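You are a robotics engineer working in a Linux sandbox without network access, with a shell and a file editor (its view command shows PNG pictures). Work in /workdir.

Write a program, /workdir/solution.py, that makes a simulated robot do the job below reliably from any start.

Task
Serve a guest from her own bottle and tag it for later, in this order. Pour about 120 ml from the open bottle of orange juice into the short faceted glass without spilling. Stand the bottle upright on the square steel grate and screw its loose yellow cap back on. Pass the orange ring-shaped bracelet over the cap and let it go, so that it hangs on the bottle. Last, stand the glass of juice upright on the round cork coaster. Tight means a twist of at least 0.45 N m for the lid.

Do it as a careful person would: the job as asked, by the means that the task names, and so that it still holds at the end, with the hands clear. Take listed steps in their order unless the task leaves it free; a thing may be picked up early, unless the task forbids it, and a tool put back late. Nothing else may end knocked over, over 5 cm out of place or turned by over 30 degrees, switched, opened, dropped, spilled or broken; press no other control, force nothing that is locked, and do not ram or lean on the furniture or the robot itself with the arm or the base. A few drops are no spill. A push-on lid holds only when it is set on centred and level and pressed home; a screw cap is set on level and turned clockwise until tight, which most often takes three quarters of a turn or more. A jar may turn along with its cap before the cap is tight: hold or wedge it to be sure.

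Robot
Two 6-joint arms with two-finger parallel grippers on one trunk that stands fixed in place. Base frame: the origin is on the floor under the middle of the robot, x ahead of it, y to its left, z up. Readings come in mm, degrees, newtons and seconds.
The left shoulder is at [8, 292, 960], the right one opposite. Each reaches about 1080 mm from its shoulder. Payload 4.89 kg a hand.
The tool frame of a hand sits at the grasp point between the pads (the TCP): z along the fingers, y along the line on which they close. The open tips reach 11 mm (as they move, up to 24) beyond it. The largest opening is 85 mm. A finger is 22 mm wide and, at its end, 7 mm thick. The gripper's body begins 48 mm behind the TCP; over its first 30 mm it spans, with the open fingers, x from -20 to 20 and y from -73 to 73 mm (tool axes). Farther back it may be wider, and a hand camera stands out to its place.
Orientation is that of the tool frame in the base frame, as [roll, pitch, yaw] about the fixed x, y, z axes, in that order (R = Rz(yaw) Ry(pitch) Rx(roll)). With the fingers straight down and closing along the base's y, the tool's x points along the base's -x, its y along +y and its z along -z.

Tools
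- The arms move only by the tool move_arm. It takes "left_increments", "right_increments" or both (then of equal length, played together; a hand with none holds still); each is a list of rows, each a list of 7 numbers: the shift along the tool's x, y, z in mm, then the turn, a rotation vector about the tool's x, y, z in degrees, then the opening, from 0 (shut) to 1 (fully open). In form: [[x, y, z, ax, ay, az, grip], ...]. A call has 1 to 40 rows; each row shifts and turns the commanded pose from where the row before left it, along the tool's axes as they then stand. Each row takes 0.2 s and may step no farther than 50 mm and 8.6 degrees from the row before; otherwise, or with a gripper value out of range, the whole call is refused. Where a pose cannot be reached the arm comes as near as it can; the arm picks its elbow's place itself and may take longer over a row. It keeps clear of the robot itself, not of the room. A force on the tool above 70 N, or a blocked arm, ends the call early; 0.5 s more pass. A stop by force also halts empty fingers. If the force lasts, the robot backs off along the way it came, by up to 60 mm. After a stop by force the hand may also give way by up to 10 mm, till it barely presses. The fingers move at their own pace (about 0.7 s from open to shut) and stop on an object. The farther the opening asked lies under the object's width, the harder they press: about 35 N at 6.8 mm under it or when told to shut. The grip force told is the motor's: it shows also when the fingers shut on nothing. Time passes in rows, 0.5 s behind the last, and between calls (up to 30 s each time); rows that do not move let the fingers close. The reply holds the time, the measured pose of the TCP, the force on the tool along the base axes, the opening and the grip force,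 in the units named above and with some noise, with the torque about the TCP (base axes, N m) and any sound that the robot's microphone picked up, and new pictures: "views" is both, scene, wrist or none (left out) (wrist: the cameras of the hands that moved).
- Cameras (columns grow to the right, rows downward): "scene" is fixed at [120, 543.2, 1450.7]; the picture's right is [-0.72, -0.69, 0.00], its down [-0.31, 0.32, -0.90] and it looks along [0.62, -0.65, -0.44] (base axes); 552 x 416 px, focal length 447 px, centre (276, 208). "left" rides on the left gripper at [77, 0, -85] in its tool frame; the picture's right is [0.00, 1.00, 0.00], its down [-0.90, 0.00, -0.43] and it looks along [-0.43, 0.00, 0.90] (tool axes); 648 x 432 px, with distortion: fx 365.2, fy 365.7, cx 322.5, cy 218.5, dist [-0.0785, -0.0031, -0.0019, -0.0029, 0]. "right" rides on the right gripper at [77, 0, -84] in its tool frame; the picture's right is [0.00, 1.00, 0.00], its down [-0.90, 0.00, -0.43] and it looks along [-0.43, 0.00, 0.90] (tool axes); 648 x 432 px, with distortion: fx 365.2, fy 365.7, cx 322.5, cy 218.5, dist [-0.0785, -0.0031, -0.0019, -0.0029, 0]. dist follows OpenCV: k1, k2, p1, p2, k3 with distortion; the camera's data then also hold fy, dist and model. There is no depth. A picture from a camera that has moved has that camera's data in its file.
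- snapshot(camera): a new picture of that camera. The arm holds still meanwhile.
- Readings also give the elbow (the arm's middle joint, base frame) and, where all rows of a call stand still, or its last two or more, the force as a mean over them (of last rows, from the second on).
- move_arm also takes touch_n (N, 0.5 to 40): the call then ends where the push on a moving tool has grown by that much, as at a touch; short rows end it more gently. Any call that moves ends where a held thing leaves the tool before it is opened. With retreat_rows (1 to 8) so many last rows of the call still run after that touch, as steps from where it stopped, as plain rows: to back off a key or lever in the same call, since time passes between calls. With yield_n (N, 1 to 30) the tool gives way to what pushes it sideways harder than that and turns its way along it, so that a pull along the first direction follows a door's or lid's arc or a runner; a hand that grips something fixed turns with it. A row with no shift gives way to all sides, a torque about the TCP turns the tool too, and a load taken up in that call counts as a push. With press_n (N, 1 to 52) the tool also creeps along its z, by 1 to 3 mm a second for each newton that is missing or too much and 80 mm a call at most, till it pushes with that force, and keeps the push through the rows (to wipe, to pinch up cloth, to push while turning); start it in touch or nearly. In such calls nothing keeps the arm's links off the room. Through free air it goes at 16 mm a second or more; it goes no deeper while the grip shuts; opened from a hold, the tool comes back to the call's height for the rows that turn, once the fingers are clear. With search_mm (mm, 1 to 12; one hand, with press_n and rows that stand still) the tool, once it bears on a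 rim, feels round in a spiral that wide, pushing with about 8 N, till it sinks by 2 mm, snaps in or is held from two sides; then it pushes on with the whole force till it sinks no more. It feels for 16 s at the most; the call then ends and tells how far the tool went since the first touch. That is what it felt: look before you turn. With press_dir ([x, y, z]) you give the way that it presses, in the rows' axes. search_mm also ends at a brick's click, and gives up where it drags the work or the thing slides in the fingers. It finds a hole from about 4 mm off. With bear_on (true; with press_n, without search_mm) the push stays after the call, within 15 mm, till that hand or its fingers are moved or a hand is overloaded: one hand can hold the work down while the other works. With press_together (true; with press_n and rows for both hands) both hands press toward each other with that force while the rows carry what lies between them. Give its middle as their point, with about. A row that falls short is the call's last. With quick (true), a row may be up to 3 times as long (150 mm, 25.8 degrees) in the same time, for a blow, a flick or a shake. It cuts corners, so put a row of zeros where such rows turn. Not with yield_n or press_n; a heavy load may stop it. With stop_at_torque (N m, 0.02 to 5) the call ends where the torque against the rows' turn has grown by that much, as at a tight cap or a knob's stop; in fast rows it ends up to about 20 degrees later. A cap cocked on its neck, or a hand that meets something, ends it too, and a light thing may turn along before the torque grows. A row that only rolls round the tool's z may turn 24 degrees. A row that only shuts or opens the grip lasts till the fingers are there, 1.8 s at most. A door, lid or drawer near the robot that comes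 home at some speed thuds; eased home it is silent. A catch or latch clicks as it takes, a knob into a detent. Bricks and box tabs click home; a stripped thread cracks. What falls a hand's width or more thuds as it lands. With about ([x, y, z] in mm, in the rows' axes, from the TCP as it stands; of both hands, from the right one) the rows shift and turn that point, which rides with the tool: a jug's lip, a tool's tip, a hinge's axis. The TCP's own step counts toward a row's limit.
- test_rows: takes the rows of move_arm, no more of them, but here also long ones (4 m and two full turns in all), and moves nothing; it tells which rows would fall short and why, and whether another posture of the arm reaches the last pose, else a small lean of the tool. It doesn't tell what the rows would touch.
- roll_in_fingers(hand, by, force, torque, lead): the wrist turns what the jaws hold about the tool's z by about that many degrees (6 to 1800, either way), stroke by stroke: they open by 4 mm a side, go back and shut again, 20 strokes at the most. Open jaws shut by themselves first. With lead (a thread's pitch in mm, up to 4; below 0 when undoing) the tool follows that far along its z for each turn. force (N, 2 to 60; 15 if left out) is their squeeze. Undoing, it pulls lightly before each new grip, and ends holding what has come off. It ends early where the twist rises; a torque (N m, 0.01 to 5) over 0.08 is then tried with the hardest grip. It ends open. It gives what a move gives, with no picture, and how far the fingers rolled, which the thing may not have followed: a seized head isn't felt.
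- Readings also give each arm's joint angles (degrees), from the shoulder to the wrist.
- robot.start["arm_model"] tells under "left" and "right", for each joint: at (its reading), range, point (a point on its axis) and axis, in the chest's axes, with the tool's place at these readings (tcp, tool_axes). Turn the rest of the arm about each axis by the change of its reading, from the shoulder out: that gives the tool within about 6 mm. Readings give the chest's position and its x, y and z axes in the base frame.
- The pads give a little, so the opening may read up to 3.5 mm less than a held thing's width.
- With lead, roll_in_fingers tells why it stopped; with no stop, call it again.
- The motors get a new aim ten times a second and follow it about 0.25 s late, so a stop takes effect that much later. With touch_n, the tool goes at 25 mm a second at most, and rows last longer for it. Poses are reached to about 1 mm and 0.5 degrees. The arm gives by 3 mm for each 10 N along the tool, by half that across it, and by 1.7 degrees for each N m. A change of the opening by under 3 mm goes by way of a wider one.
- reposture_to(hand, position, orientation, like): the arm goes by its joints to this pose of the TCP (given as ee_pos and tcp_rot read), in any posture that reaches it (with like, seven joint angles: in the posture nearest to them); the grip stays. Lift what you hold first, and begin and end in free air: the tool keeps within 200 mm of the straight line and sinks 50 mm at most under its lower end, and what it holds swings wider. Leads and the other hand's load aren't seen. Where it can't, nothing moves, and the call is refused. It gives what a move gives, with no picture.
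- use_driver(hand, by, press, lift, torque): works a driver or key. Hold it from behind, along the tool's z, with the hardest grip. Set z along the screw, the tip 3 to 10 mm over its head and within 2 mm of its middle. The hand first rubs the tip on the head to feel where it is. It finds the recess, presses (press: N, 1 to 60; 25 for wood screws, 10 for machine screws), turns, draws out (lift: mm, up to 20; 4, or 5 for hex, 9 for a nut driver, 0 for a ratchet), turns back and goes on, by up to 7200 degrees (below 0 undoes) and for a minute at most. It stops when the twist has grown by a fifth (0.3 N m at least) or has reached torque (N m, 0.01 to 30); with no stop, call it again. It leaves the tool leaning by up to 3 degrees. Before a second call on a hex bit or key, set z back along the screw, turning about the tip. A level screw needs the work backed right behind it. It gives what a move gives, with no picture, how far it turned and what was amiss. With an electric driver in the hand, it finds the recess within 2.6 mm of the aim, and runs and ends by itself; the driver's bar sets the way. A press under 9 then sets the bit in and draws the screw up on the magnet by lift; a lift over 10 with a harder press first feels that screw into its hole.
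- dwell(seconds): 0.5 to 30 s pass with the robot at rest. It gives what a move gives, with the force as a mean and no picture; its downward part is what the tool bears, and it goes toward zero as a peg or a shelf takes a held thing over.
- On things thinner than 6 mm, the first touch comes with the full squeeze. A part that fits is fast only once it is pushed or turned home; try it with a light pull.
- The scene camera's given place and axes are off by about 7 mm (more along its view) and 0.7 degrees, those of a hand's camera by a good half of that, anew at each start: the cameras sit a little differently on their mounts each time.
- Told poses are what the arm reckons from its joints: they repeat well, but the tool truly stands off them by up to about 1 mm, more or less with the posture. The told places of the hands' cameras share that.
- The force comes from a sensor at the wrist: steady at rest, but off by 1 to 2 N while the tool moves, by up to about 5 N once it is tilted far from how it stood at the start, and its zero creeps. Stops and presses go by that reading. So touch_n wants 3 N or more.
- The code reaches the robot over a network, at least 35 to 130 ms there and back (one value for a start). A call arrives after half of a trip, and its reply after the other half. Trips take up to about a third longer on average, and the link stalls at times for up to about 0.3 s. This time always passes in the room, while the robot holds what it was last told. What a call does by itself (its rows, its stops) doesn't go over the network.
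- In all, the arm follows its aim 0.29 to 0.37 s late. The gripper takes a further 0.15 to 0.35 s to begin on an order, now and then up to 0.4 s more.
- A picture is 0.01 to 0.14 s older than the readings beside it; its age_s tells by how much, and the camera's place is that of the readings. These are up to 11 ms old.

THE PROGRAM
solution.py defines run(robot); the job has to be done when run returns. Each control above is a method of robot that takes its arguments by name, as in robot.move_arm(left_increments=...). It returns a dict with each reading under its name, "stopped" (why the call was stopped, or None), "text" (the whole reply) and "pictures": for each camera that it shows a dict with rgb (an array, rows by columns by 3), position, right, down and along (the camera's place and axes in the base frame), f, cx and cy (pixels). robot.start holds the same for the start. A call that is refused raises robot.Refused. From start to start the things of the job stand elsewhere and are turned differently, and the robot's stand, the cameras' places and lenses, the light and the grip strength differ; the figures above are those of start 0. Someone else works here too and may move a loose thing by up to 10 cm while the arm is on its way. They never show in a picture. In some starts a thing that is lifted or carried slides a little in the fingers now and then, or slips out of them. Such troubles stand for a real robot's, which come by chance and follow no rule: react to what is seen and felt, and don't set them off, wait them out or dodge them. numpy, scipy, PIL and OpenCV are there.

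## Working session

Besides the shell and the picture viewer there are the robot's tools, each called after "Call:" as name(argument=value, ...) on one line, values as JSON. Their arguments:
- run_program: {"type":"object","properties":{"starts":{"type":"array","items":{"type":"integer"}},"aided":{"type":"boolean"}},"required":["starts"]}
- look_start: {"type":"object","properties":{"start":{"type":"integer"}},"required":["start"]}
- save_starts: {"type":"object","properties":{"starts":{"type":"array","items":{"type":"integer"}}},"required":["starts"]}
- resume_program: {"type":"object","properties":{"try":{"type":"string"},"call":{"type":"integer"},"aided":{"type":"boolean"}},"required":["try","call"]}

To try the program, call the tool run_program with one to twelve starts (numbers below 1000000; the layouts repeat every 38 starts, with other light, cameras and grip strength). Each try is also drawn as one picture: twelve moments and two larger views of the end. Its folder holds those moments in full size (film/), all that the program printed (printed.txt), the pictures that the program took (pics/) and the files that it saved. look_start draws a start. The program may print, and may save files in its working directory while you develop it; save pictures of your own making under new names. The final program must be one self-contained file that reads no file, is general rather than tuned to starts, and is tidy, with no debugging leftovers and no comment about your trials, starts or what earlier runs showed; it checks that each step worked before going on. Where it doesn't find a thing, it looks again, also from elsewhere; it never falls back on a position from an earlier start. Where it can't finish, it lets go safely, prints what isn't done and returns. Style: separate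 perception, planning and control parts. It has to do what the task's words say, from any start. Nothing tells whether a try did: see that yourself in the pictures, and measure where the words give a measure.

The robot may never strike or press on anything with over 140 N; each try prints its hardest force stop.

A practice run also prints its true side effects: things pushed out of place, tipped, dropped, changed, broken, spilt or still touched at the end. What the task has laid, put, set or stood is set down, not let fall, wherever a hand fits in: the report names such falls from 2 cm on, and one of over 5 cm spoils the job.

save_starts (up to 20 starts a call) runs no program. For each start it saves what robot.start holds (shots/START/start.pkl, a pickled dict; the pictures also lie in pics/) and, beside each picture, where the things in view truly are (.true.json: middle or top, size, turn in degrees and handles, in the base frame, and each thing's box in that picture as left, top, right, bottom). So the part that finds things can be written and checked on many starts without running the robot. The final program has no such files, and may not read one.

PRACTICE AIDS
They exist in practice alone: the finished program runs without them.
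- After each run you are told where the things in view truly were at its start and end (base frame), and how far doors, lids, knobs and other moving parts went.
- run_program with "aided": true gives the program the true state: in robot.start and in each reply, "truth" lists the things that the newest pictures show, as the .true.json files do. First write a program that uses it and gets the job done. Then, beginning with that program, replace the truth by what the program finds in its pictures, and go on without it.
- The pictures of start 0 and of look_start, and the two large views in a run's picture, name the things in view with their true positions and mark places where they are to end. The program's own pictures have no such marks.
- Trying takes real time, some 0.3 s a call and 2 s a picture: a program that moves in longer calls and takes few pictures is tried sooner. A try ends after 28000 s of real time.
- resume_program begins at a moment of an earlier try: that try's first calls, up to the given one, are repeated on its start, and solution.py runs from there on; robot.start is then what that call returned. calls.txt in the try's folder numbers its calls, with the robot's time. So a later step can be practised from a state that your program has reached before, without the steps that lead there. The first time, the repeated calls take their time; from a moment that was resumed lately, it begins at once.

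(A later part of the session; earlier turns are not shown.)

```bash
cd /workdir; ls; wc -l src/*.py dev/*.py; cat src/a_base.py src/b_see_core.py
```

```text
dev
pics
runs
shots
solution.py
src
start0
   129 src/a_base.py
   223 src/b_see_core.py
   207 src/b_see_things.py
   237 src/c_plan_core.py
   321 src/d_plan_tasks.py
   124 src/e_control.py
   240 src/f_bench.py
   166 src/g_job.py
     6 dev/build.py
    13 dev/cam0.py
    56 dev/ctl0.py
    26 dev/e1.py
    37 dev/e2.py
    18 dev/e3.py
    42 dev/e4.py
    39 dev/e5.py
    87 dev/kin0.py
    11 dev/mont.py
    15 dev/sheet.py
    39 dev/spy.py
    30 dev/t1.py
    16 dev/t10.py
    13 dev/t11.py
    13 dev/t12.py
    11 dev/t13.py
    10 dev/t14.py
     9 dev/t15.py
     6 dev/t2.py
    13 dev/t3.py
    35 dev/t4.py
    12 dev/t5.py
    29 dev/t6.py
    13 dev/t7.py
    20 dev/t8.py
     8 dev/t9.py
    23 dev/trace.py
    22 dev/u.py
    83 dev/v.py
    18 dev/x_survey.py
  2420 total
"""Serve a guest from her own bottle and tag it for later.

The robot pours the juice, stands the bottle on the grate, screws its cap on, hangs the bracelet
on it and stands the glass on the coaster.  The file has five parts: shapes and geometry,
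perception, planning, control, and the job itself.  Units are mm, degrees, N and ml.
"""
import copy
import itertools
import math
from collections import namedtuple

import cv2
import numpy as np
from scipy.spatial import ConvexHull
from scipy.spatial.distance import cdist
from scipy.spatial.transform import Rotation

# ======================================================================================
# Shapes and geometry
# ======================================================================================

SIDES = ("left", "right")
UP = np.array([0.0, 0.0, 1.0])
TABLE = 900.0                       # height of the counter
FULL_OPENING = 85.0

# The size of each thing: its height, and the radius that its foot print fits in.
HEIGHT = {"bottle": 238.0, "glass": 90.0, "cap": 15.0, "ring": 14.0, "coaster": 6.0, "grate": 14.0}
RADIUS = {"bottle": 42.0, "glass": 42.0, "cap": 20.5, "ring": 35.0, "coaster": 50.0, "grate": 92.0}
GRATE_SIDE = 136.0
BOTTLE_MOUTH = 232.0                # height of the open bottle
MOUTH_RADIUS = 16.0
CAP_SEAT = 221.5                    # lower edge of the tight cap over the bottle's foot
THREAD_PITCH = 4.0
RING_SEAT = 179.0                   # lower edge of the hanging bracelet over the bottle's foot

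# Where a thing stands: the middle of its foot, and how it is turned.
Place = namedtuple("Place", "foot yaw")


class Trouble(Exception):
    """A step did not work out."""


def other(side):
    return SIDES[1 - SIDES.index(side)]


def wrap(angle, period=360.0):
    return (angle + period / 2) % period - period / 2


def unit(v):
    v = np.asarray(v, float)
    return v / np.maximum(np.linalg.norm(v, axis=-1, keepdims=True), 1e-9)


def dot(a, b):
    return (a * b).sum(-1)


def gap(a, b):
    """Distance of two points on the floor plan."""
    return math.hypot(a[0] - b[0], a[1] - b[1])


def bearing(v):
    return np.degrees(np.arctan2(v[..., 1], v[..., 0]))


def direction(heading):
    h = np.radians(heading)
    return np.stack([np.cos(h), np.sin(h), np.zeros_like(h)], -1)


def shift(offset):
    """Poses (4 x 4) that only move by the offsets."""
    offset = np.asarray(offset, float)
    poses = np.tile(np.eye(4), offset.shape[:-1] + (1, 1))
    poses[..., :3, 3] = offset
    return poses


def spin(axis, degrees):
    """Poses that only turn about an axis through the origin."""
    vector = np.asarray(degrees, float)[..., None] * unit(axis)
    poses = shift(np.zeros_like(vector))
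    turns = Rotation.from_rotvec(vector.reshape(-1, 3), degrees=True).as_matrix()
    poses[..., :3, :3] = turns.reshape(vector.shape + (3,))
    return poses


def frame(foot, heading):
    """Upright frames at a foot point, with x along the heading."""
    return shift(foot) @ spin(UP, heading)


def transform(poses, points):
    """The points (M x 3) as each of the poses places them."""
    return points @ np.swapaxes(poses[..., :3, :3], -1, -2) + poses[..., None, :3, 3]


def turn_between(a, b):
    """Rotation vector from pose a to pose b, in the axes of a."""
    return Rotation.from_matrix(a[:3, :3].T @ b[:3, :3]).as_rotvec(degrees=True)


def tool_pose(dip, camera_up, ahead=0.0, up=0.0):
    """The tool in an upright frame: the fingers point along x, `dip` below level, and close level."""
    z = np.array([math.cos(math.radians(dip)), 0.0, -math.sin(math.radians(dip))])
    y = np.array([0.0, -1.0 if camera_up else 1.0, 0.0])
    pose = shift([ahead, 0.0, up])
    pose[:3, :3] = np.column_stack([np.cross(y, z), y, z])
    return pose


def between(a, b, fractions, twist=0.0):
    """Poses on the straight way from a to b; `twist` adds a roll about the tool's z."""
    fractions = np.asarray(fractions, float)
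    turns = Rotation.from_rotvec(fractions[:, None] * turn_between(a, b), degrees=True).as_matrix()
    poses = shift(a[:3, 3] + fractions[:, None] * (b[:3, 3] - a[:3, 3]))
    poses[:, :3, :3] = a[:3, :3] @ turns
    return poses @ spin(UP, twist * fractions)


def tip_reach(opening):
    """How far the finger tips stand out beyond the TCP."""
    return math.sqrt(57.0 ** 2 - (opening / 2 - 5.5) ** 2) - 32.8

# ======================================================================================
# Perception
# ======================================================================================

EDGE_FLOOR = 20.0                   # the squared strength, in units of the grain, at which an edge half counts


def smooth(image, sigma):
    return cv2.GaussianBlur(image, (0, 0), sigma)


def seen_mean(values, least_share=0.5):
    """The mean over the last axis of what was in view; NaN where too little was."""
    seen = np.isfinite(values)
    count = seen.sum(-1)
    mean = np.where(seen, values, 0).sum(-1) / np.maximum(count, 1)
    return np.where(count >= max(1, least_share * values.shape[-1]), mean, np.nan)


def lookup(image, u, v):
    """The image's values at columns u and rows v; NaN outside it."""
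    maps = [np.resize(np.asarray(m, np.float32), (u.size // 1024 + 1, 1024)) for m in (u, v)]
    values = cv2.remap(image, *maps, cv2.INTER_LINEAR, borderMode=cv2.BORDER_CONSTANT, borderValue=(np.nan,) * 4)
    return values.reshape(-1, *image.shape[2:])[:u.size].reshape(u.shape + image.shape[2:])


def grid(steps, reach):
    """All offsets of up to `reach` steps each way along each axis."""
    return np.array(list(itertools.product(range(-reach, reach + 1), repeat=len(steps)))) * steps


def climb(score, start, steps, scales, reach=3):
    """Maximises score(parameters, scale) on ever finer grids; gives the best parameters and score."""
    best, value = np.asarray(start, float), np.nan
    for scale in scales:
        for _ in range(3):
            offsets = grid(np.asarray(steps, float) * scale, reach)
            values = np.nan_to_num(score(best + offsets, scale), nan=-np.inf)
            if not np.isfinite(values.max()):
                return best, -np.inf
            i = values.argmax()
            best, value = best + offsets[i], values[i]
            if np.all(np.abs(offsets[i]) <= np.abs(offsets).max(0) * 0.99):
                break
    return best, value


def hull_pixels(view, points):
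    return cv2.convexHull(np.column_stack(view.project(points)).round().astype(np.int32))


def finger_blocks(opening):
    """Corners, in the tool frame, of blocks that enclose the fingers."""
    tip, half = tip_reach(opening), opening / 2
    parts = [(11, (0, 8), (0, -38)), (12, (7, 15), (-8, -40)), (20, (-8, 36), (-40, -62))]
    return [np.array([(a, sign * (half + y), tip + z) for a in (-x, x) for y in ys for z in zs])
            for sign in (-1, 1) for x, ys, zs in parts]


class View:
    """A picture of a hand's camera, to be sampled at points of the room."""

    def __init__(self, picture, tool, opening, mount=np.eye(4)):
        self.rgb = np.asarray(picture["rgb"], np.float32)
        self.tool, self.opening = tool, opening
        self.told = shift(picture["position"])
        axes = np.column_stack([picture["right"], picture["down"], picture["along"]])
        self.told[:3, :3] = Rotation.from_matrix(axes).as_matrix()
        self.focal = float(picture["f"]), float(picture.get("fy", picture["f"]))
        self.centre = float(picture["cx"]), float(picture["cy"])
        self.distortion = [float(k) for k in picture.get("dist", np.zeros(5))]
        self.features, self.layers, self.hidden = {}, {}, np.zeros(self.rgb.shape[:2], np.uint8)
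        self.mounted(mount)

    def mounted(self, mount):
        """Corrects the told place of the camera, and hides the hand's own fingers."""
        self.camera = self.told @ mount
        self.eye = self.camera[:3, 3]
        return self.hide(transform(self.tool, block) for block in finger_blocks(self.opening))

    def hide(self, solids):
        """Leaves out what the solids, each given by points on its outside, cover in the picture."""
        mask = np.zeros_like(self.hidden)
        for points in solids:
            if ((points - self.eye) @ self.camera[:3, 2]).min() > 1:
                cv2.fillConvexPoly(mask, hull_pixels(self, points), 1)
        self.hidden, self.layers = self.hidden | cv2.dilate(mask, np.ones((7, 7), np.uint8)), {}
        return self

    def without(self, solids):
        return copy.copy(self).hide(solids)

    def pixels(self, local):
        """Columns and rows of points given in the camera's frame."""
        local = np.asarray(local, np.float32)
        depth = np.maximum(local[..., 2], 1.0)
        x, y = np.clip(local[..., 0] / depth, -3, 3), np.clip(local[..., 1] / depth, -3, 3)
        k1, k2, p1, p2, k3 = self.distortion
        r2 = np.minimum(x * x + y * y, 2.0)
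        gain = 1 + r2 * (k1 + r2 * (k2 + r2 * k3))
        u = (x * gain + 2 * p1 * x * y + p2 * (r2 + 2 * x * x)) * self.focal[0] + self.centre[0]
        v = (y * gain + 2 * p2 * x * y + p1 * (r2 + 2 * y * y)) * self.focal[1] + self.centre[1]
        return np.where(local[..., 2] > 1, u, -10), v

    def project(self, points):
        return self.pixels((points - self.eye) @ self.camera[:3, :3])

    def shows(self, points, border=0):
        u, v = self.project(points)
        return (u > border) & (u < self.rgb.shape[1] - border) & (v > border) & (v < self.rgb.shape[0] - border)

    def pixel_size(self, points):
        return np.linalg.norm(points - self.eye, axis=-1) / self.focal[0]

    def layer(self, feature, blur=0.0):
        """A feature of the picture, blurred by so many pixels; NaN where it is hidden."""
        if feature not in self.features:
            self.features[feature] = feature(self.rgb).astype(np.float32)
        if (feature, blur) not in self.layers:
            image = self.features[feature].copy()
            image[self.hidden > 0] = 0
            if blur:
                weight = smooth(1 - self.hidden.astype(np.float32), blur)
                image = (smooth(image, blur).T / np.maximum(weight, 0.01).T).T.copy()
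            image[self.hidden > 0] = np.nan
            self.layers[feature, blur] = image
        return self.layers[feature, blur]

    def sample(self, feature, points, blur=0.0):
        return lookup(self.layer(feature, blur), *self.project(points))

    def trace(self, curves):
        """The pieces of curves (N x M x 3) in the picture: middles, unit steps to their right, lengths."""
        u, v = self.project(curves)
        du, dv = np.diff(u), np.diff(v)
        length = np.maximum(np.hypot(du, dv), 1e-3)
        return u[:, 1:] - du / 2, v[:, 1:] - dv / 2, -dv / length, du / length, length

    def alignment(self, parts, blur=0.0):
        """How well edges of any kind run along every part of an outline; NaN if about half is out of view."""
        seen = whole = logarithm = 0.0
        for curves in parts:
            u, v, du, dv, length = self.trace(curves)
            edges = lookup(self.layer(edge_field, blur), u, v)
            along = edges[..., 0] * (du * du - dv * dv) + edges[..., 1] * 2 * du * dv
            visible = dot(np.isfinite(along), length)
            mean = dot(np.nan_to_num(along / (0.7 + np.abs(along))), length) / np.maximum(visible, 1e-3)
            logarithm += visible * np.log(np.maximum(mean, 0) + 0.04)
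            seen, whole = seen + visible, whole + length.sum(1)
        score = (np.exp(logarithm / np.maximum(seen, 1e-3)) - 0.04) * np.sqrt(seen / whole)
        return np.where(seen > 0.5 * whole, score, np.nan)

    def contrast(self, feature, curves, reach):
        """How much higher a feature is so many pixels to the left of each piece of the curves than to its right."""
        u, v, du, dv, _ = self.trace(curves)
        left, right = (lookup(self.layer(feature), u + way * du, v + way * dv) for way in (-reach, reach))
        return left - right


def pad_edges():
    """Points on the outline of the open finger pads in the tool frame, and their outward normals."""
    tip, half = 10.8, FULL_OPENING / 2
    edges = [((11, half + 1.5, tip), (11, half + 6.5, tip), (0.5, 0, 1), 8),
             ((9, half, tip), (-7, half, tip), (0, -1, 0), 8),
             ((-11, half, tip - 5), (-11, half, tip - 30), (0, -1, 0), 10)]
    points = np.vstack([np.linspace(a, b, count) for a, b, _, count in edges])
    normals = np.vstack([np.tile(unit(normal), (count, 1)) for _, _, normal, count in edges])
    return np.vstack([points, points * [1, -1, 1]]), np.vstack([normals, normals * [1, -1, 1]])


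def mount_pose(parameters):
    """Poses from a shift (3 numbers) and a rotation vector (3 numbers)."""
    poses = shift(parameters[..., :3])
    poses[..., :3, :3] = Rotation.from_rotvec(parameters[..., 3:], degrees=True).as_matrix()
    return poses


def mount_from_pads(views):
    """How a camera sits off its told place, from where it sees the open finger pads."""
    grey = smooth(np.median([view.rgb.mean(2) for view in views], axis=0).astype(np.float32), 0.7)
    tool = np.mean([np.linalg.inv(view.told) @ view.tool for view in views], axis=0)
    points, normals = pad_edges()

    def full(parameters):
        return np.insert(parameters, [3, 3], 0.0, axis=-1)

    def score(parameters, scale):
        seen = np.linalg.inv(mount_pose(full(parameters))) @ tool
        dark, light = (lookup(grey, *views[0].pixels(transform(seen, points + way * max(scale, 0.3) * normals)))
                       for way in (-1, 1))
        return seen_mean((light - dark) / (light + dark + 10 if scale > 0.5 else 100))

    coarse = np.insert(grid((1.5, 1.5, 2.0), 7), 3, 0.0, axis=1)
    start = coarse[np.nanargmax(score(coarse, 1.5))]
    return full(climb(score, start, (1, 1, 1.5, 0.7), (0.6, 0.25, 0.1, 0.04), 2)[0])


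# ---- what is looked for in a picture ----

def warmth(rgb):
    """High on orange, yellow and cork, low on the counter under any light."""
    red, _, blue = cv2.split(smooth(rgb, 0.7))
    return (red - blue) / (red + blue + 20)


def red_light(rgb):
    return np.log(smooth(rgb[..., 0], 0.7) + 10)


def edge_field(rgb):
    """Edges of colour, faint ones as well as strong ones, as vectors at twice their normal's angle."""
    image = np.log(smooth(rgb, 1.0) + 12)
    dx, dy = cv2.Sobel(image, -1, 1, 0), cv2.Sobel(image, -1, 0, 1)
    grain = dx[::3, ::3][(rgb[::3, ::3].min(2) > 25) & (rgb[::3, ::3].max(2) < 250)]
    whiten = np.eye(3)
    for _ in range(3):
        size = np.linalg.norm(grain @ whiten, axis=1)
        quiet = grain[size <= np.quantile(size, 0.7)]
        spread, axes = np.linalg.eigh(quiet.T @ quiet / len(quiet) + 1e-5 * np.eye(3))
        whiten = (axes / np.sqrt(spread)).astype(np.float32)
    dx, dy = dx @ whiten, dy @ whiten
    xx, yy, xy = dot(dx, dx), dot(dy, dy), dot(dx, dy)
    return np.dstack([xx - yy, 2 * xy]) / (smooth(xx + yy, 3.0) + EDGE_FLOOR)[..., None]
```

```bash
cd /workdir; cat src/b_see_things.py
```

```text
# ---- how the things look ----

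GLASS_FLOOR = 10.0                  # height of the bottom inside the glass
BOTTLE_ORDER = 1.42                 # how square the bottle is; see surface()


def surface(places, angles, radii, heights, order=2.0):
    """Points on upright bodies (N x 4: foot and yaw) where their walls face the given angles.

    Their section is a circle, or with an order under 2 a square with rounded corners.
    """
    if order == 2.0:
        outward = direction(angles)
    else:
        facing = direction(angles - places[:, 3:])
        powers = np.abs(facing) ** (order - 1)
        local = np.sign(facing) * powers / dot(powers, np.abs(facing))[..., None] ** (1 - 1 / order)
        outward = local[..., :1] * direction(places[:, 3:]) + local[..., 1:2] * direction(places[:, 3:] + 90)
    return places[:, None, :3] + np.asarray(radii)[..., None] * outward + np.asarray(heights)[..., None] * UP


def arc(eye, places, radius, height, first, last, count, order=2.0):
    """Level arcs, counter-clockwise; the angles count from the side that faces the camera."""
    angles = bearing(eye - places[:, :3])[:, None] + np.linspace(first, last, count)
    return surface(places, angles, radius, height, order)


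def silhouette(eye, places, profile, count, order=2.0):
    """The outline of upright bodies with a profile of (radius, height), counter-clockwise as seen.

    It comes in two parts: down the left flank, round the foot and up the right; and round the top.
    """
    radii, heights = np.array(profile, float).T
    to_eye = eye - places[:, :3]
    lean = radii + np.gradient(radii, heights) * (to_eye[:, 2:] - heights)
    flank = np.degrees(np.arccos(np.clip(lean / np.hypot(to_eye[:, :1], to_eye[:, 1:2]), -0.99, 0.99)))
    sweep, facing = np.linspace(-1, 1, count + 2), bearing(to_eye)[:, None]
    rings = [*range(len(radii))[::-1], *[0] * count, *range(len(radii))]
    lower = facing + np.hstack([-flank[:, ::-1], flank[:, :1] * sweep[1:-1], flank])
    upper = facing + 180 + (180 - flank[:, -1:]) * sweep
    return [surface(places, lower, radii[rings], heights[rings], order),
            surface(places, upper, radii[-1], heights[-1], order)]


def inner_radius(height):
    """Of the glass, at a height over its foot."""
    return np.interp(height, (GLASS_FLOOR, 56, 62, 90), (26.8, 33.7, 38.5, 39.3))


def juice_volume(level):
    heights = np.linspace(GLASS_FLOOR, max(level, GLASS_FLOOR), 50)
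    return math.pi * np.mean(inner_radius(heights) ** 2) * (heights[-1] - GLASS_FLOOR) / 1000


def juice_curves(eye, places, level):
    return silhouette(eye, places, [(inner_radius(z), z) for z in np.linspace(GLASS_FLOOR, level, 6)], 12)


def rim_curves(eye, places):
    return [arc(eye, places, 40.5, 89.5, 75, 285, 15), arc(eye, places, 40.5, 89.5, -75, 75, 11)]


def glass_curves(eye, places):
    cone = [(28.3 + 0.15 * z, z) for z in range(1, 56, 9)]
    return silhouette(eye, places, cone, 10)[:1] + rim_curves(eye, places)


def served_glass_curves(eye, places):
    return juice_curves(eye, places, 50.0)[:1] + rim_curves(eye, places)


def bottle_curves(eye, places):
    body = [(36.0, 3)] + [(36.7, z) for z in range(15, 130, 14)]
    label_top = arc(eye, places, 36.9, 129.5, -75, 75, 16, BOTTLE_ORDER)
    return silhouette(eye, places, body, 13, BOTTLE_ORDER)[:1] + [label_top]


def disc_curves(name):
    return lambda eye, places: silhouette(eye, places, [(RADIUS[name], 0.5), (RADIUS[name], HEIGHT[name])], 12)


def ring_curves(eye, places):
    hole = [arc(eye, places, 29.0, 13.5, -55, 55, 7), arc(eye, places, 29.0, 0.5, 125, 235, 7)]
    return silhouette(eye, places, [(32.0, 0.5), (32.0, 13.5)], 12) + hole


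def grate_curves(eye, places):
    """Lines along its bars."""
    poses, span = frame(places[:, :3], places[:, 3]), np.linspace(-GRATE_SIDE / 2, GRATE_SIDE / 2, 9)
    return [transform(poses, np.array([(x, 0.93 * y, HEIGHT["grate"]) for x in span])) for y in span[::2]]


# How a thing is known in a picture: the curves that its edges run along; arcs (radius, height,
# half their angle) on which it is warm in colour and beside it; the step of the search; the
# yaws that look different; the finest blur that its edges are matched at; the least score.
Look = namedtuple("Look", "curves warm cold step yaws finest least")
LOOKS = {
    "bottle": Look(bottle_curves, (38, 9, 50), (62, 0, 60), 8.0, (0, 30, 60), 0.0, 0.3),
    "grate": Look(grate_curves, None, None, 22.0, range(0, 180, 20), 6.0, 0.3),
    "coaster": Look(disc_curves("coaster"), (36, 6, 160), (66, 0, 160), 8.0, (0,), 0.0, 0.3),
    "cap": Look(disc_curves("cap"), (11, 15, 160), (36, 7, 160), 6.0, (0,), 0.0, 0.3),
    "ring": Look(ring_curves, (30.5, 7, 160), (12, 7, 160), 6.0, (0,), 0.0, 0.3),
    "glass": Look(glass_curves, None, None, 6.0, (0,), 0.0, 0.17),
    "served glass": Look(served_glass_curves, (26, 25, 50), (55, 0, 90), 6.0, (0,), 0.0, 0.2),
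}


def match(name, view, places, blur):
    """How well a view shows the thing at each of the places, with edges blurred by so many mm; NaN if it can't tell."""
    look, scores = LOOKS[name], np.full(len(places), np.nan)
    inside = view.shows(places[:, :3] + 20 * UP, -60)
    if not inside.any():
        return scores
    places = places[inside]
    blur = round(2 * max(blur, look.finest) / np.median(view.pixel_size(places[:, :3]))) / 2
    scores[inside] = view.alignment(look.curves(view.eye, places), blur)
    if look.warm:
        warm, cold = (seen_mean(view.sample(warmth, arc(view.eye, places, radius, height, -half, half, 7)), 0.2)
                      for radius, height, half in (look.warm, look.cold))
        scores[inside] *= np.clip(np.nan_to_num(warm - cold, nan=0.05) / 0.08, 0, 1)
    return scores


def joint_match(name, views, places, blur):
    """The mean match of the views that can tell, counting for less the fewer of them there are."""
    scores = np.array([match(name, view, places, blur) for view in views])
    return np.nansum(scores, 0) / (np.isfinite(scores).sum(0) + 1) * (2 if len(views) == 1 else 1)


def refine(name, views, place):
    """The nearest place at which the views agree best with the thing's look, and its score."""
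    turns = len(LOOKS[name].yaws) > 1

    def places(parameters):
        x, y, yaw = parameters.T if turns else (*parameters.T, 0 * parameters[:, 0])
        return np.column_stack([x, y, np.full(len(x), place.foot[2]), yaw])

    start = [*place.foot[:2], place.yaw][:2 + turns]
    best, score = climb(lambda parameters, blur: joint_match(name, views, places(parameters), blur),
                        start, (0.7, 0.7, 2.0)[:len(start)], (3.0, 1.5, 0.7, 0.3))
    return Place(np.array([*best[:2], place.foot[2]]), best[2] if turns else place.yaw), score


def search(name, views, low, high, height=TABLE):
    """The best place of a thing between two corners of the floor plan, and its score."""
    look = LOOKS[name]
    xs, ys = (np.arange(a, b + look.step, look.step) for a, b in zip(low, high))
    places = np.array(np.meshgrid(xs, ys, [height], look.yaws)).reshape(4, -1).T
    scores, found = joint_match(name, views, places, look.step / 2), []
    for _ in range(3):
        best = places[scores.argmax()]
        found.append(refine(name, views, Place(best[:3], best[3])))
        scores[np.linalg.norm(places[:, :2] - best[:2], axis=1) < 25] = -np.inf
    return max(found, key=lambda candidate: candidate[1])


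def locate(name, view, known):
    """Where one view shows a thing that is at, or within a hand's width of, its known place; or None."""
    stayed = refine(name, [view], known)
    moved = search(name, [view], known.foot[:2] - 125, known.foot[:2] + 125, known.foot[2])
    place, score = moved if moved[1] > 1.1 * stayed[1] else stayed
    return place if score >= LOOKS[name].least else None


def chip_yaw(views, foot):
    """The side of the bracelet on which its black chip sits."""
    angles, dark = np.arange(0.0, 360.0, 5.0), []
    for view in views:
        points = foot + 33 * direction(angles[:, None] + (-10, -5, 0, 5, 10)) + 11 * UP
        light = view.sample(red_light, points).mean(1)
        if np.isfinite(light).any():
            dark.append((np.nanmedian(light) - light) / view.pixel_size(foot))
    return angles[np.nansum(dark, 0).argmax()] if dark else 0.0


def juice_in_glass(view, foot):
    """How many ml a view from the side shows in the glass."""
    def outline_contrast(places, level, reach):
        lower, top = (view.contrast(warmth, part, reach) for part in juice_curves(view.eye, places, level))
        return seen_mean(np.clip(lower, -0.3, 0.3)), seen_mean(np.clip(top[:, 2:-2], -0.3, 0.3))

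    def best_level(place, levels, reach):
        scores = np.nan_to_num([sum(outline_contrast(place, level, reach))[0] for level in levels])
        return levels[scores.argmax()], scores.max()

    def at(parameters):
        return np.column_stack([parameters, np.tile((foot[2], 0.0), (len(parameters), 1))])

    place = at(foot[None, :2])
    level, score = best_level(place, np.arange(GLASS_FLOOR + 1, 88.0, 1.0), 4.0)
    if score < 0.15:
        return 0.0
    best, _ = climb(lambda parameters, scale: outline_contrast(at(parameters), level, 1 + 2 * scale)[0],
                    foot[:2], (1.0, 1.0), (1.0, 0.3))
    levels = np.arange(max(level - 5, GLASS_FLOOR + 0.2), level + 5, 0.25)
    return juice_volume(best_level(at(best[None]), levels, 1.5)[0])


def solid_of(name, pose):
    """Points whose hull encloses a thing."""
    if name == "grate":
        corners = np.array(list(itertools.product((-1, 1), (-1, 1), (0, 1))))
        return transform(pose, corners * [GRATE_SIDE / 2 + 4, GRATE_SIDE / 2 + 4, HEIGHT[name]])
    rings = [(45, 0), (45, 160), (24, 238)] if name == "bottle" else [(RADIUS[name] + 3, z) for z in (0, HEIGHT[name])]
    return transform(pose, np.vstack([radius * direction(np.arange(0.0, 360, 20)) + z * UP for radius, z in rings]))
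```

```bash
cd /workdir; cat src/c_plan_core.py
```

```text
# ======================================================================================
# Planning
# ======================================================================================

# The shoulders are level with the counter, which curves round to the left one: a wider outward
# swing than this would bring a shoulder's housing against its edge.
OUTWARD_SWING = {"left": -20.0, "right": -45.0}


class ArmModel:
    """Closed-form kinematics of one arm, read off the robot's own description of it.

    The wrist has two postures.  Plain, it reaches farthest with the fingers pointing down;
    flipped, it stays above a level tool, which is how things are taken from the side.
    """

    def __init__(self, start, side):
        model, used = start["arm_model"][side], [0, 1, 3, 4, 5, 6]
        chest = np.array(start["chest position"], float)
        points = np.array(model["point"])[used] + chest
        axes = unit(np.array(model["axis"])[used])
        tcp, tool = np.array(model["tcp"]) + chest, np.array(model["tool_axes"]).T
        normal = axes[1]
        self.limits = np.array(model["range"])[used]
        self.middle = self.limits.mean(1)
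        self.limits[0, 0] = OUTWARD_SWING[side]
        self.base = points[0]
        self.hand_length = (tcp - points[4]) @ tool[:, 2]
        wrist = tcp - self.hand_length * tool[:, 2]
        self.offsets = (np.vstack([points[1:4], wrist]) - self.base) @ normal
        self.wrist_link = (wrist - points[4]) @ axes[4]
        upper, fore = (v - (v @ normal) * normal for v in np.diff(points[1:4], axis=0))
        self.upper, self.fore = np.linalg.norm(upper), np.linalg.norm(fore)
        self.handed = np.sign(np.cross(normal, UP) @ (wrist - self.base))
        self.plain = np.sign(np.cross(normal, tool[:, 2]) @ axes[4])
        self.senses = np.sign([axes[0] @ UP, 1, axes[2] @ normal, axes[3] @ normal, 1, axes[5] @ tool[:, 2]])
        self.zero = np.array(model["at"])[used] - self._angles(normal, upper, fore, axes[4], tool)

    def _angles(self, normal, upper, fore, wrist_axis, tool):
        def angle(a, b, axis):
            return np.degrees(np.arctan2(dot(np.cross(a, b), axis), dot(a, b)))

        x, z = tool[..., 0], tool[..., 2]
        return self.senses * np.stack([
            bearing(normal), angle(UP, upper, normal), angle(upper, fore, normal),
            angle(fore, wrist_axis, normal), angle(normal, z, wrist_axis), angle(wrist_axis, x, z)], -1)

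    def solve(self, poses, flipped):
        """Joint angles (NaN where out of reach) and the corners of the arm from shoulder to wrist."""
        z = poses[..., :3, 2]
        wrist = poses[..., :3, 3] - self.hand_length * z
        out = wrist - self.base
        with np.errstate(invalid="ignore"):
            radius = np.hypot(out[..., 0], out[..., 1])
            swing = np.degrees(np.arccos(self.offsets[3] / np.where(radius > 170, radius, np.nan)))
            normal = direction(bearing(out) + self.handed * swing)
            wrist_axis = unit(np.cross(normal, z)) * self.plain * (-1 if flipped else 1)
            span = out - self.wrist_link * wrist_axis - self.offsets[3] * normal
            length = np.linalg.norm(span, axis=-1, keepdims=True)
            along = (self.upper ** 2 - self.fore ** 2 + length ** 2) / (2 * length)
            rise = np.sqrt(self.upper ** 2 - along ** 2)
            upper = (along * span - self.handed * rise * np.cross(normal, span)) / length
            joints = self.zero + self._angles(normal, upper, span - upper, wrist_axis, poses[..., :3, :3])
            joints = self.middle + wrap(joints - self.middle)
        planar = [0 * upper, upper, upper, span, span]
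        corners = [self.base + v + self.offsets[i] * normal for v, i in zip(planar, (0, 0, 1, 2, 3))]
        return joints, np.stack(corners + [wrist], -2)


def _link_balls():
    """Balls along the arm: the weights of its corners for each, and the radii."""
    rows, radii = [], []
    for link, first, count, radius in ((0, 0.25, 5, 58.0), (2, 0, 8, 46.0), (3, 0, 3, 52.0), (4, 0.5, 2, 52.0)):
        for t in np.linspace(first, 1, count):
            rows.append((1 - t) * np.eye(6)[link] + t * np.eye(6)[link + 1])
            radii.append(radius)
    return np.array(rows), np.array(radii)


LINK_WEIGHTS, LINK_RADII = _link_balls()
UPPER_ARM_BALLS = 5
LONG_LINK_BALLS = 11                # those of the upper arm and forearm, which the hand may hit


def hand_balls(opening):
    """Balls (x, y, z, radius) that fill the gripper and its camera, in the tool frame."""
    tip, half = tip_reach(opening), opening / 2
    pairs = [(7, half + 4, tip - 4, 4), (-7, half + 4, tip - 4, 4), (0, half + 8, tip - 22, 11),
             (0, half + 14, tip - 42, 15), (0, half / 2 + 33, -58, 19), (0, 20, -68, 20),
             (-46, 8, -92, 9), (-46, 8, -108, 9)]
    singles = [(0, 0, -105, 38), (0, 0, -135, 39), (0, 0, -170, 41), (0, 0, -205, 42),
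               (55, 0, -108, 11), (83, 0, -96, 22)]
    return np.array(pairs + [(x, -y, z, r) for x, y, z, r in pairs] + singles, float)


def load_balls(name):
    """Points on the outside of a thing, as balls of no size, in its own frame."""
    outline = {"bottle": ((36, 0), (41, 12), (41, 85), (41, 160), (29, 190), (20, 212), (18, 232)),
               "glass": ((30, 0), (42, 60), (42, 90))}.get(name, ((RADIUS[name], 0),))
    around = direction(np.arange(0.0, 360.0, 45.0))
    points = np.vstack([radius * around + height * UP for radius, height in outline])
    return np.column_stack([points, np.zeros(len(points))])


def moved_balls(pose, balls):
    return np.column_stack([transform(pose, balls[:, :3]), balls[:, 3]])


def cylinders_of(name, place):
    """Upright cylinders (x, y, top, radius) that together enclose a standing thing."""
    if name == "bottle":
        parts = [(0, 0, 172, RADIUS[name]), (0, 0, 196, 34), (0, 0, HEIGHT[name], 23)]
    elif name == "grate":
        parts = [(x, y, HEIGHT[name], 21) for x in (-50, 50) for y in (-50, 50)] + [(0, 0, HEIGHT[name], 70)]
    else:
        parts = [(0, 0, HEIGHT[name], RADIUS[name])]
    return moved_balls(frame(*place), np.array(parts, float))


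# A thing in a hand: its name and the tool's pose in the thing's frame.
Load = namedtuple("Load", "name tool")
# All that decides how much room an arm takes, apart from the pose of its tool.
Stance = namedtuple("Stance", "side flipped opening load")


class Room:
    """Tells what arm poses cost: infinite where out of reach or in something's way."""

    POST = (0.0, 0.0, 3000.0, 70.0)  # the robot's own column, as a cylinder

    def __init__(self, models, places, floor=TABLE, balls=np.zeros((0, 4))):
        self.models, self.places, self.floor, self.balls = models, dict(places), floor, balls

    def without(self, *names):
        return Room(self.models, {n: p for n, p in self.places.items() if n not in names}, self.floor, self.balls)

    def having(self, name, place):
        return Room(self.models, {**self.places, name: place}, self.floor, self.balls)

    def beside(self, stance, poses):
        """This room with an arm standing in all of the poses."""
        _, centres, radii = self._body(stance, np.reshape(poses, (-1, 4, 4)))
        balls = np.column_stack([centres.reshape(-1, 3), np.tile(radii, len(centres))])
        return Room(self.models, self.places, self.floor, np.vstack([self.balls, balls[np.isfinite(balls[:, 0])]]))

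    def _body(self, stance, poses):
        joints, corners = self.models[stance.side].solve(poses, stance.flipped)
        balls = hand_balls(stance.opening)
        if stance.load:
            balls = np.vstack([balls, moved_balls(np.linalg.inv(stance.load.tool), load_balls(stance.load.name))])
        centres = np.concatenate([LINK_WEIGHTS @ corners, transform(poses, balls[:, :3])], -2)
        return joints, centres, np.concatenate([LINK_RADII, balls[:, 3]])

    def _strain(self, side, joints):
        limits = self.models[side].limits
        spare = np.minimum(joints - limits[:, 0], limits[:, 1] - joints).min(-1)
        elbow, wrist = joints[..., 2], np.abs(np.sin(np.radians(joints[..., 4])))
        cost = np.maximum(0, 1 - elbow / 40) ** 2 * 4 + np.maximum(0, 1 - wrist / 0.7) ** 2 * 3
        return np.where((spare > 4) & (elbow > 9) & (elbow < 152) & (wrist > 0.25), cost, np.inf)

    def _crowding(self, centres, radii):
        cylinders = np.vstack([self.POST, *itertools.starmap(cylinders_of, self.places.items())])
        flat = centres.reshape(-1, 3)
        aside = cdist(flat[:, :2], cylinders[:, :2]) - cylinders[:, 3]
        above = flat[:, 2:] - cylinders[:, 2]
        apart = np.hypot(np.maximum(aside, 0), np.maximum(above, 0)) + np.minimum(np.maximum(aside, above), 0)
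        things = (apart.min(1).reshape(len(centres), -1) - radii).min(1)
        table = (centres[..., 2] - radii - self.floor + np.where(radii > 5, -4.0, 1.0))[:, UPPER_ARM_BALLS:]
        links, hand = centres[:, :LONG_LINK_BALLS], centres[:, len(LINK_RADII):]
        own = np.linalg.norm(links[:, :, None] - hand[:, None], axis=-1)
        own = (own - radii[:LONG_LINK_BALLS, None] - radii[len(LINK_RADII):]).min((1, 2))
        robot = own + 10
        if len(self.balls):
            apart = (cdist(flat, self.balls[:, :3]) - self.balls[:, 3]).min(1)
            robot = np.minimum(robot, (apart.reshape(len(centres), -1) - radii).min(1))
        cost = np.maximum(0, 1 - things / 35) ** 2 * 2 + np.maximum(0, 1 - robot / 70) ** 2 * 2
        return np.where((things > 6) & (table.min(1) > 0) & (robot > 20), cost, np.inf)

    def cost(self, stance, ways):
        """The cost of each way (N x K poses): that of its worst pose."""
        joints, centres, radii = self._body(stance, ways)
        cost = self._strain(stance.side, joints)
        cost[(np.abs(np.diff(joints, axis=1)) > 170).any((1, 2))] = np.inf
        open_ways = np.flatnonzero(np.isfinite(cost).all(1))
        for batch in np.array_split(open_ways, 1 + len(open_ways) * ways.shape[1] // 200):
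            if len(batch):
                cost[batch] += self._crowding(np.concatenate(centres[batch]), radii).reshape(len(batch), -1)
        return cost.max(1)

    def leg(self, stance, a, b):
        """Closely spaced poses from a to b, rolling the long way round if the wrist needs it."""
        def poses(twist):
            turn = np.linalg.norm(turn_between(a, b)) + abs(twist)
            count = 2 + int(max(np.linalg.norm(b[:3, 3] - a[:3, 3]) / 20, turn / 6))
            return between(a, b, np.linspace(0, 1, count), twist)

        direct = poses(0.0)
        roll = self.models[stance.side].solve(direct, stance.flipped)[0][:, 5]
        jump = np.nansum(np.diff(roll) - wrap(np.diff(roll)))
        if abs(jump) > 180 and not (stance.load and stance.load.name in ("bottle", "glass")):
            return poses(jump * self.models[stance.side].senses[5])
        return direct

    def route(self, stance, start, goal):
        """A free path of closely spaced poses from start to goal, or None."""
        base = self.models[stance.side].base

        def aside(pose, lift, pull):
            return shift(lift * UP - pull * unit((pose[:3, 3] - base) * [1, 1, 0])) @ pose

        def detours():
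            yield []
            for lift, pull in sorted(itertools.product((0, 50, 110, 180, 260, 330), (0, 90, 180, 280)), key=sum)[1:]:
                top = min(start[2, 3], goal[2, 3]) + lift
                yield [aside(pose, max(0, top - pose[2, 3]), pull) for pose in (start, goal)]
            chance = np.random.default_rng(0)
            for _ in range(150):
                middle = shift(chance.normal(0, 130, 3) * [1, 1, 0]) @ between(start, goal, [chance.random()])[0]
                lifts = chance.uniform(0, (200, 300, 200))
                yield [aside(pose, lift, chance.uniform(0, 120)) for pose, lift in zip((start, middle, goal), lifts)]

        ends = self.cost(stance, np.array([[start], [goal]]))
        if not np.isfinite(ends[1]):
            return None
        best, best_cost = None, np.inf
        for tried, corners in enumerate(detours()):
            corners = [start] + corners + [goal]
            path = np.concatenate([self.leg(stance, a, b)[1:] for a, b in zip(corners, corners[1:])])
            left_start = np.linalg.norm(path[:, :3, 3] - start[:3, 3], axis=1) > (0 if np.isfinite(ends[0]) else 30)
            left_start[-1] = True
            cost = self.cost(stance, path[None, left_start.argmax():])[0] + 0.02 * len(path)
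            if cost < best_cost:
                best, best_cost = path, cost
            if best is not None and (tried >= 23 or best_cost < ends[1] + 0.02 * len(best) + 0.3):
                break
        return best
```

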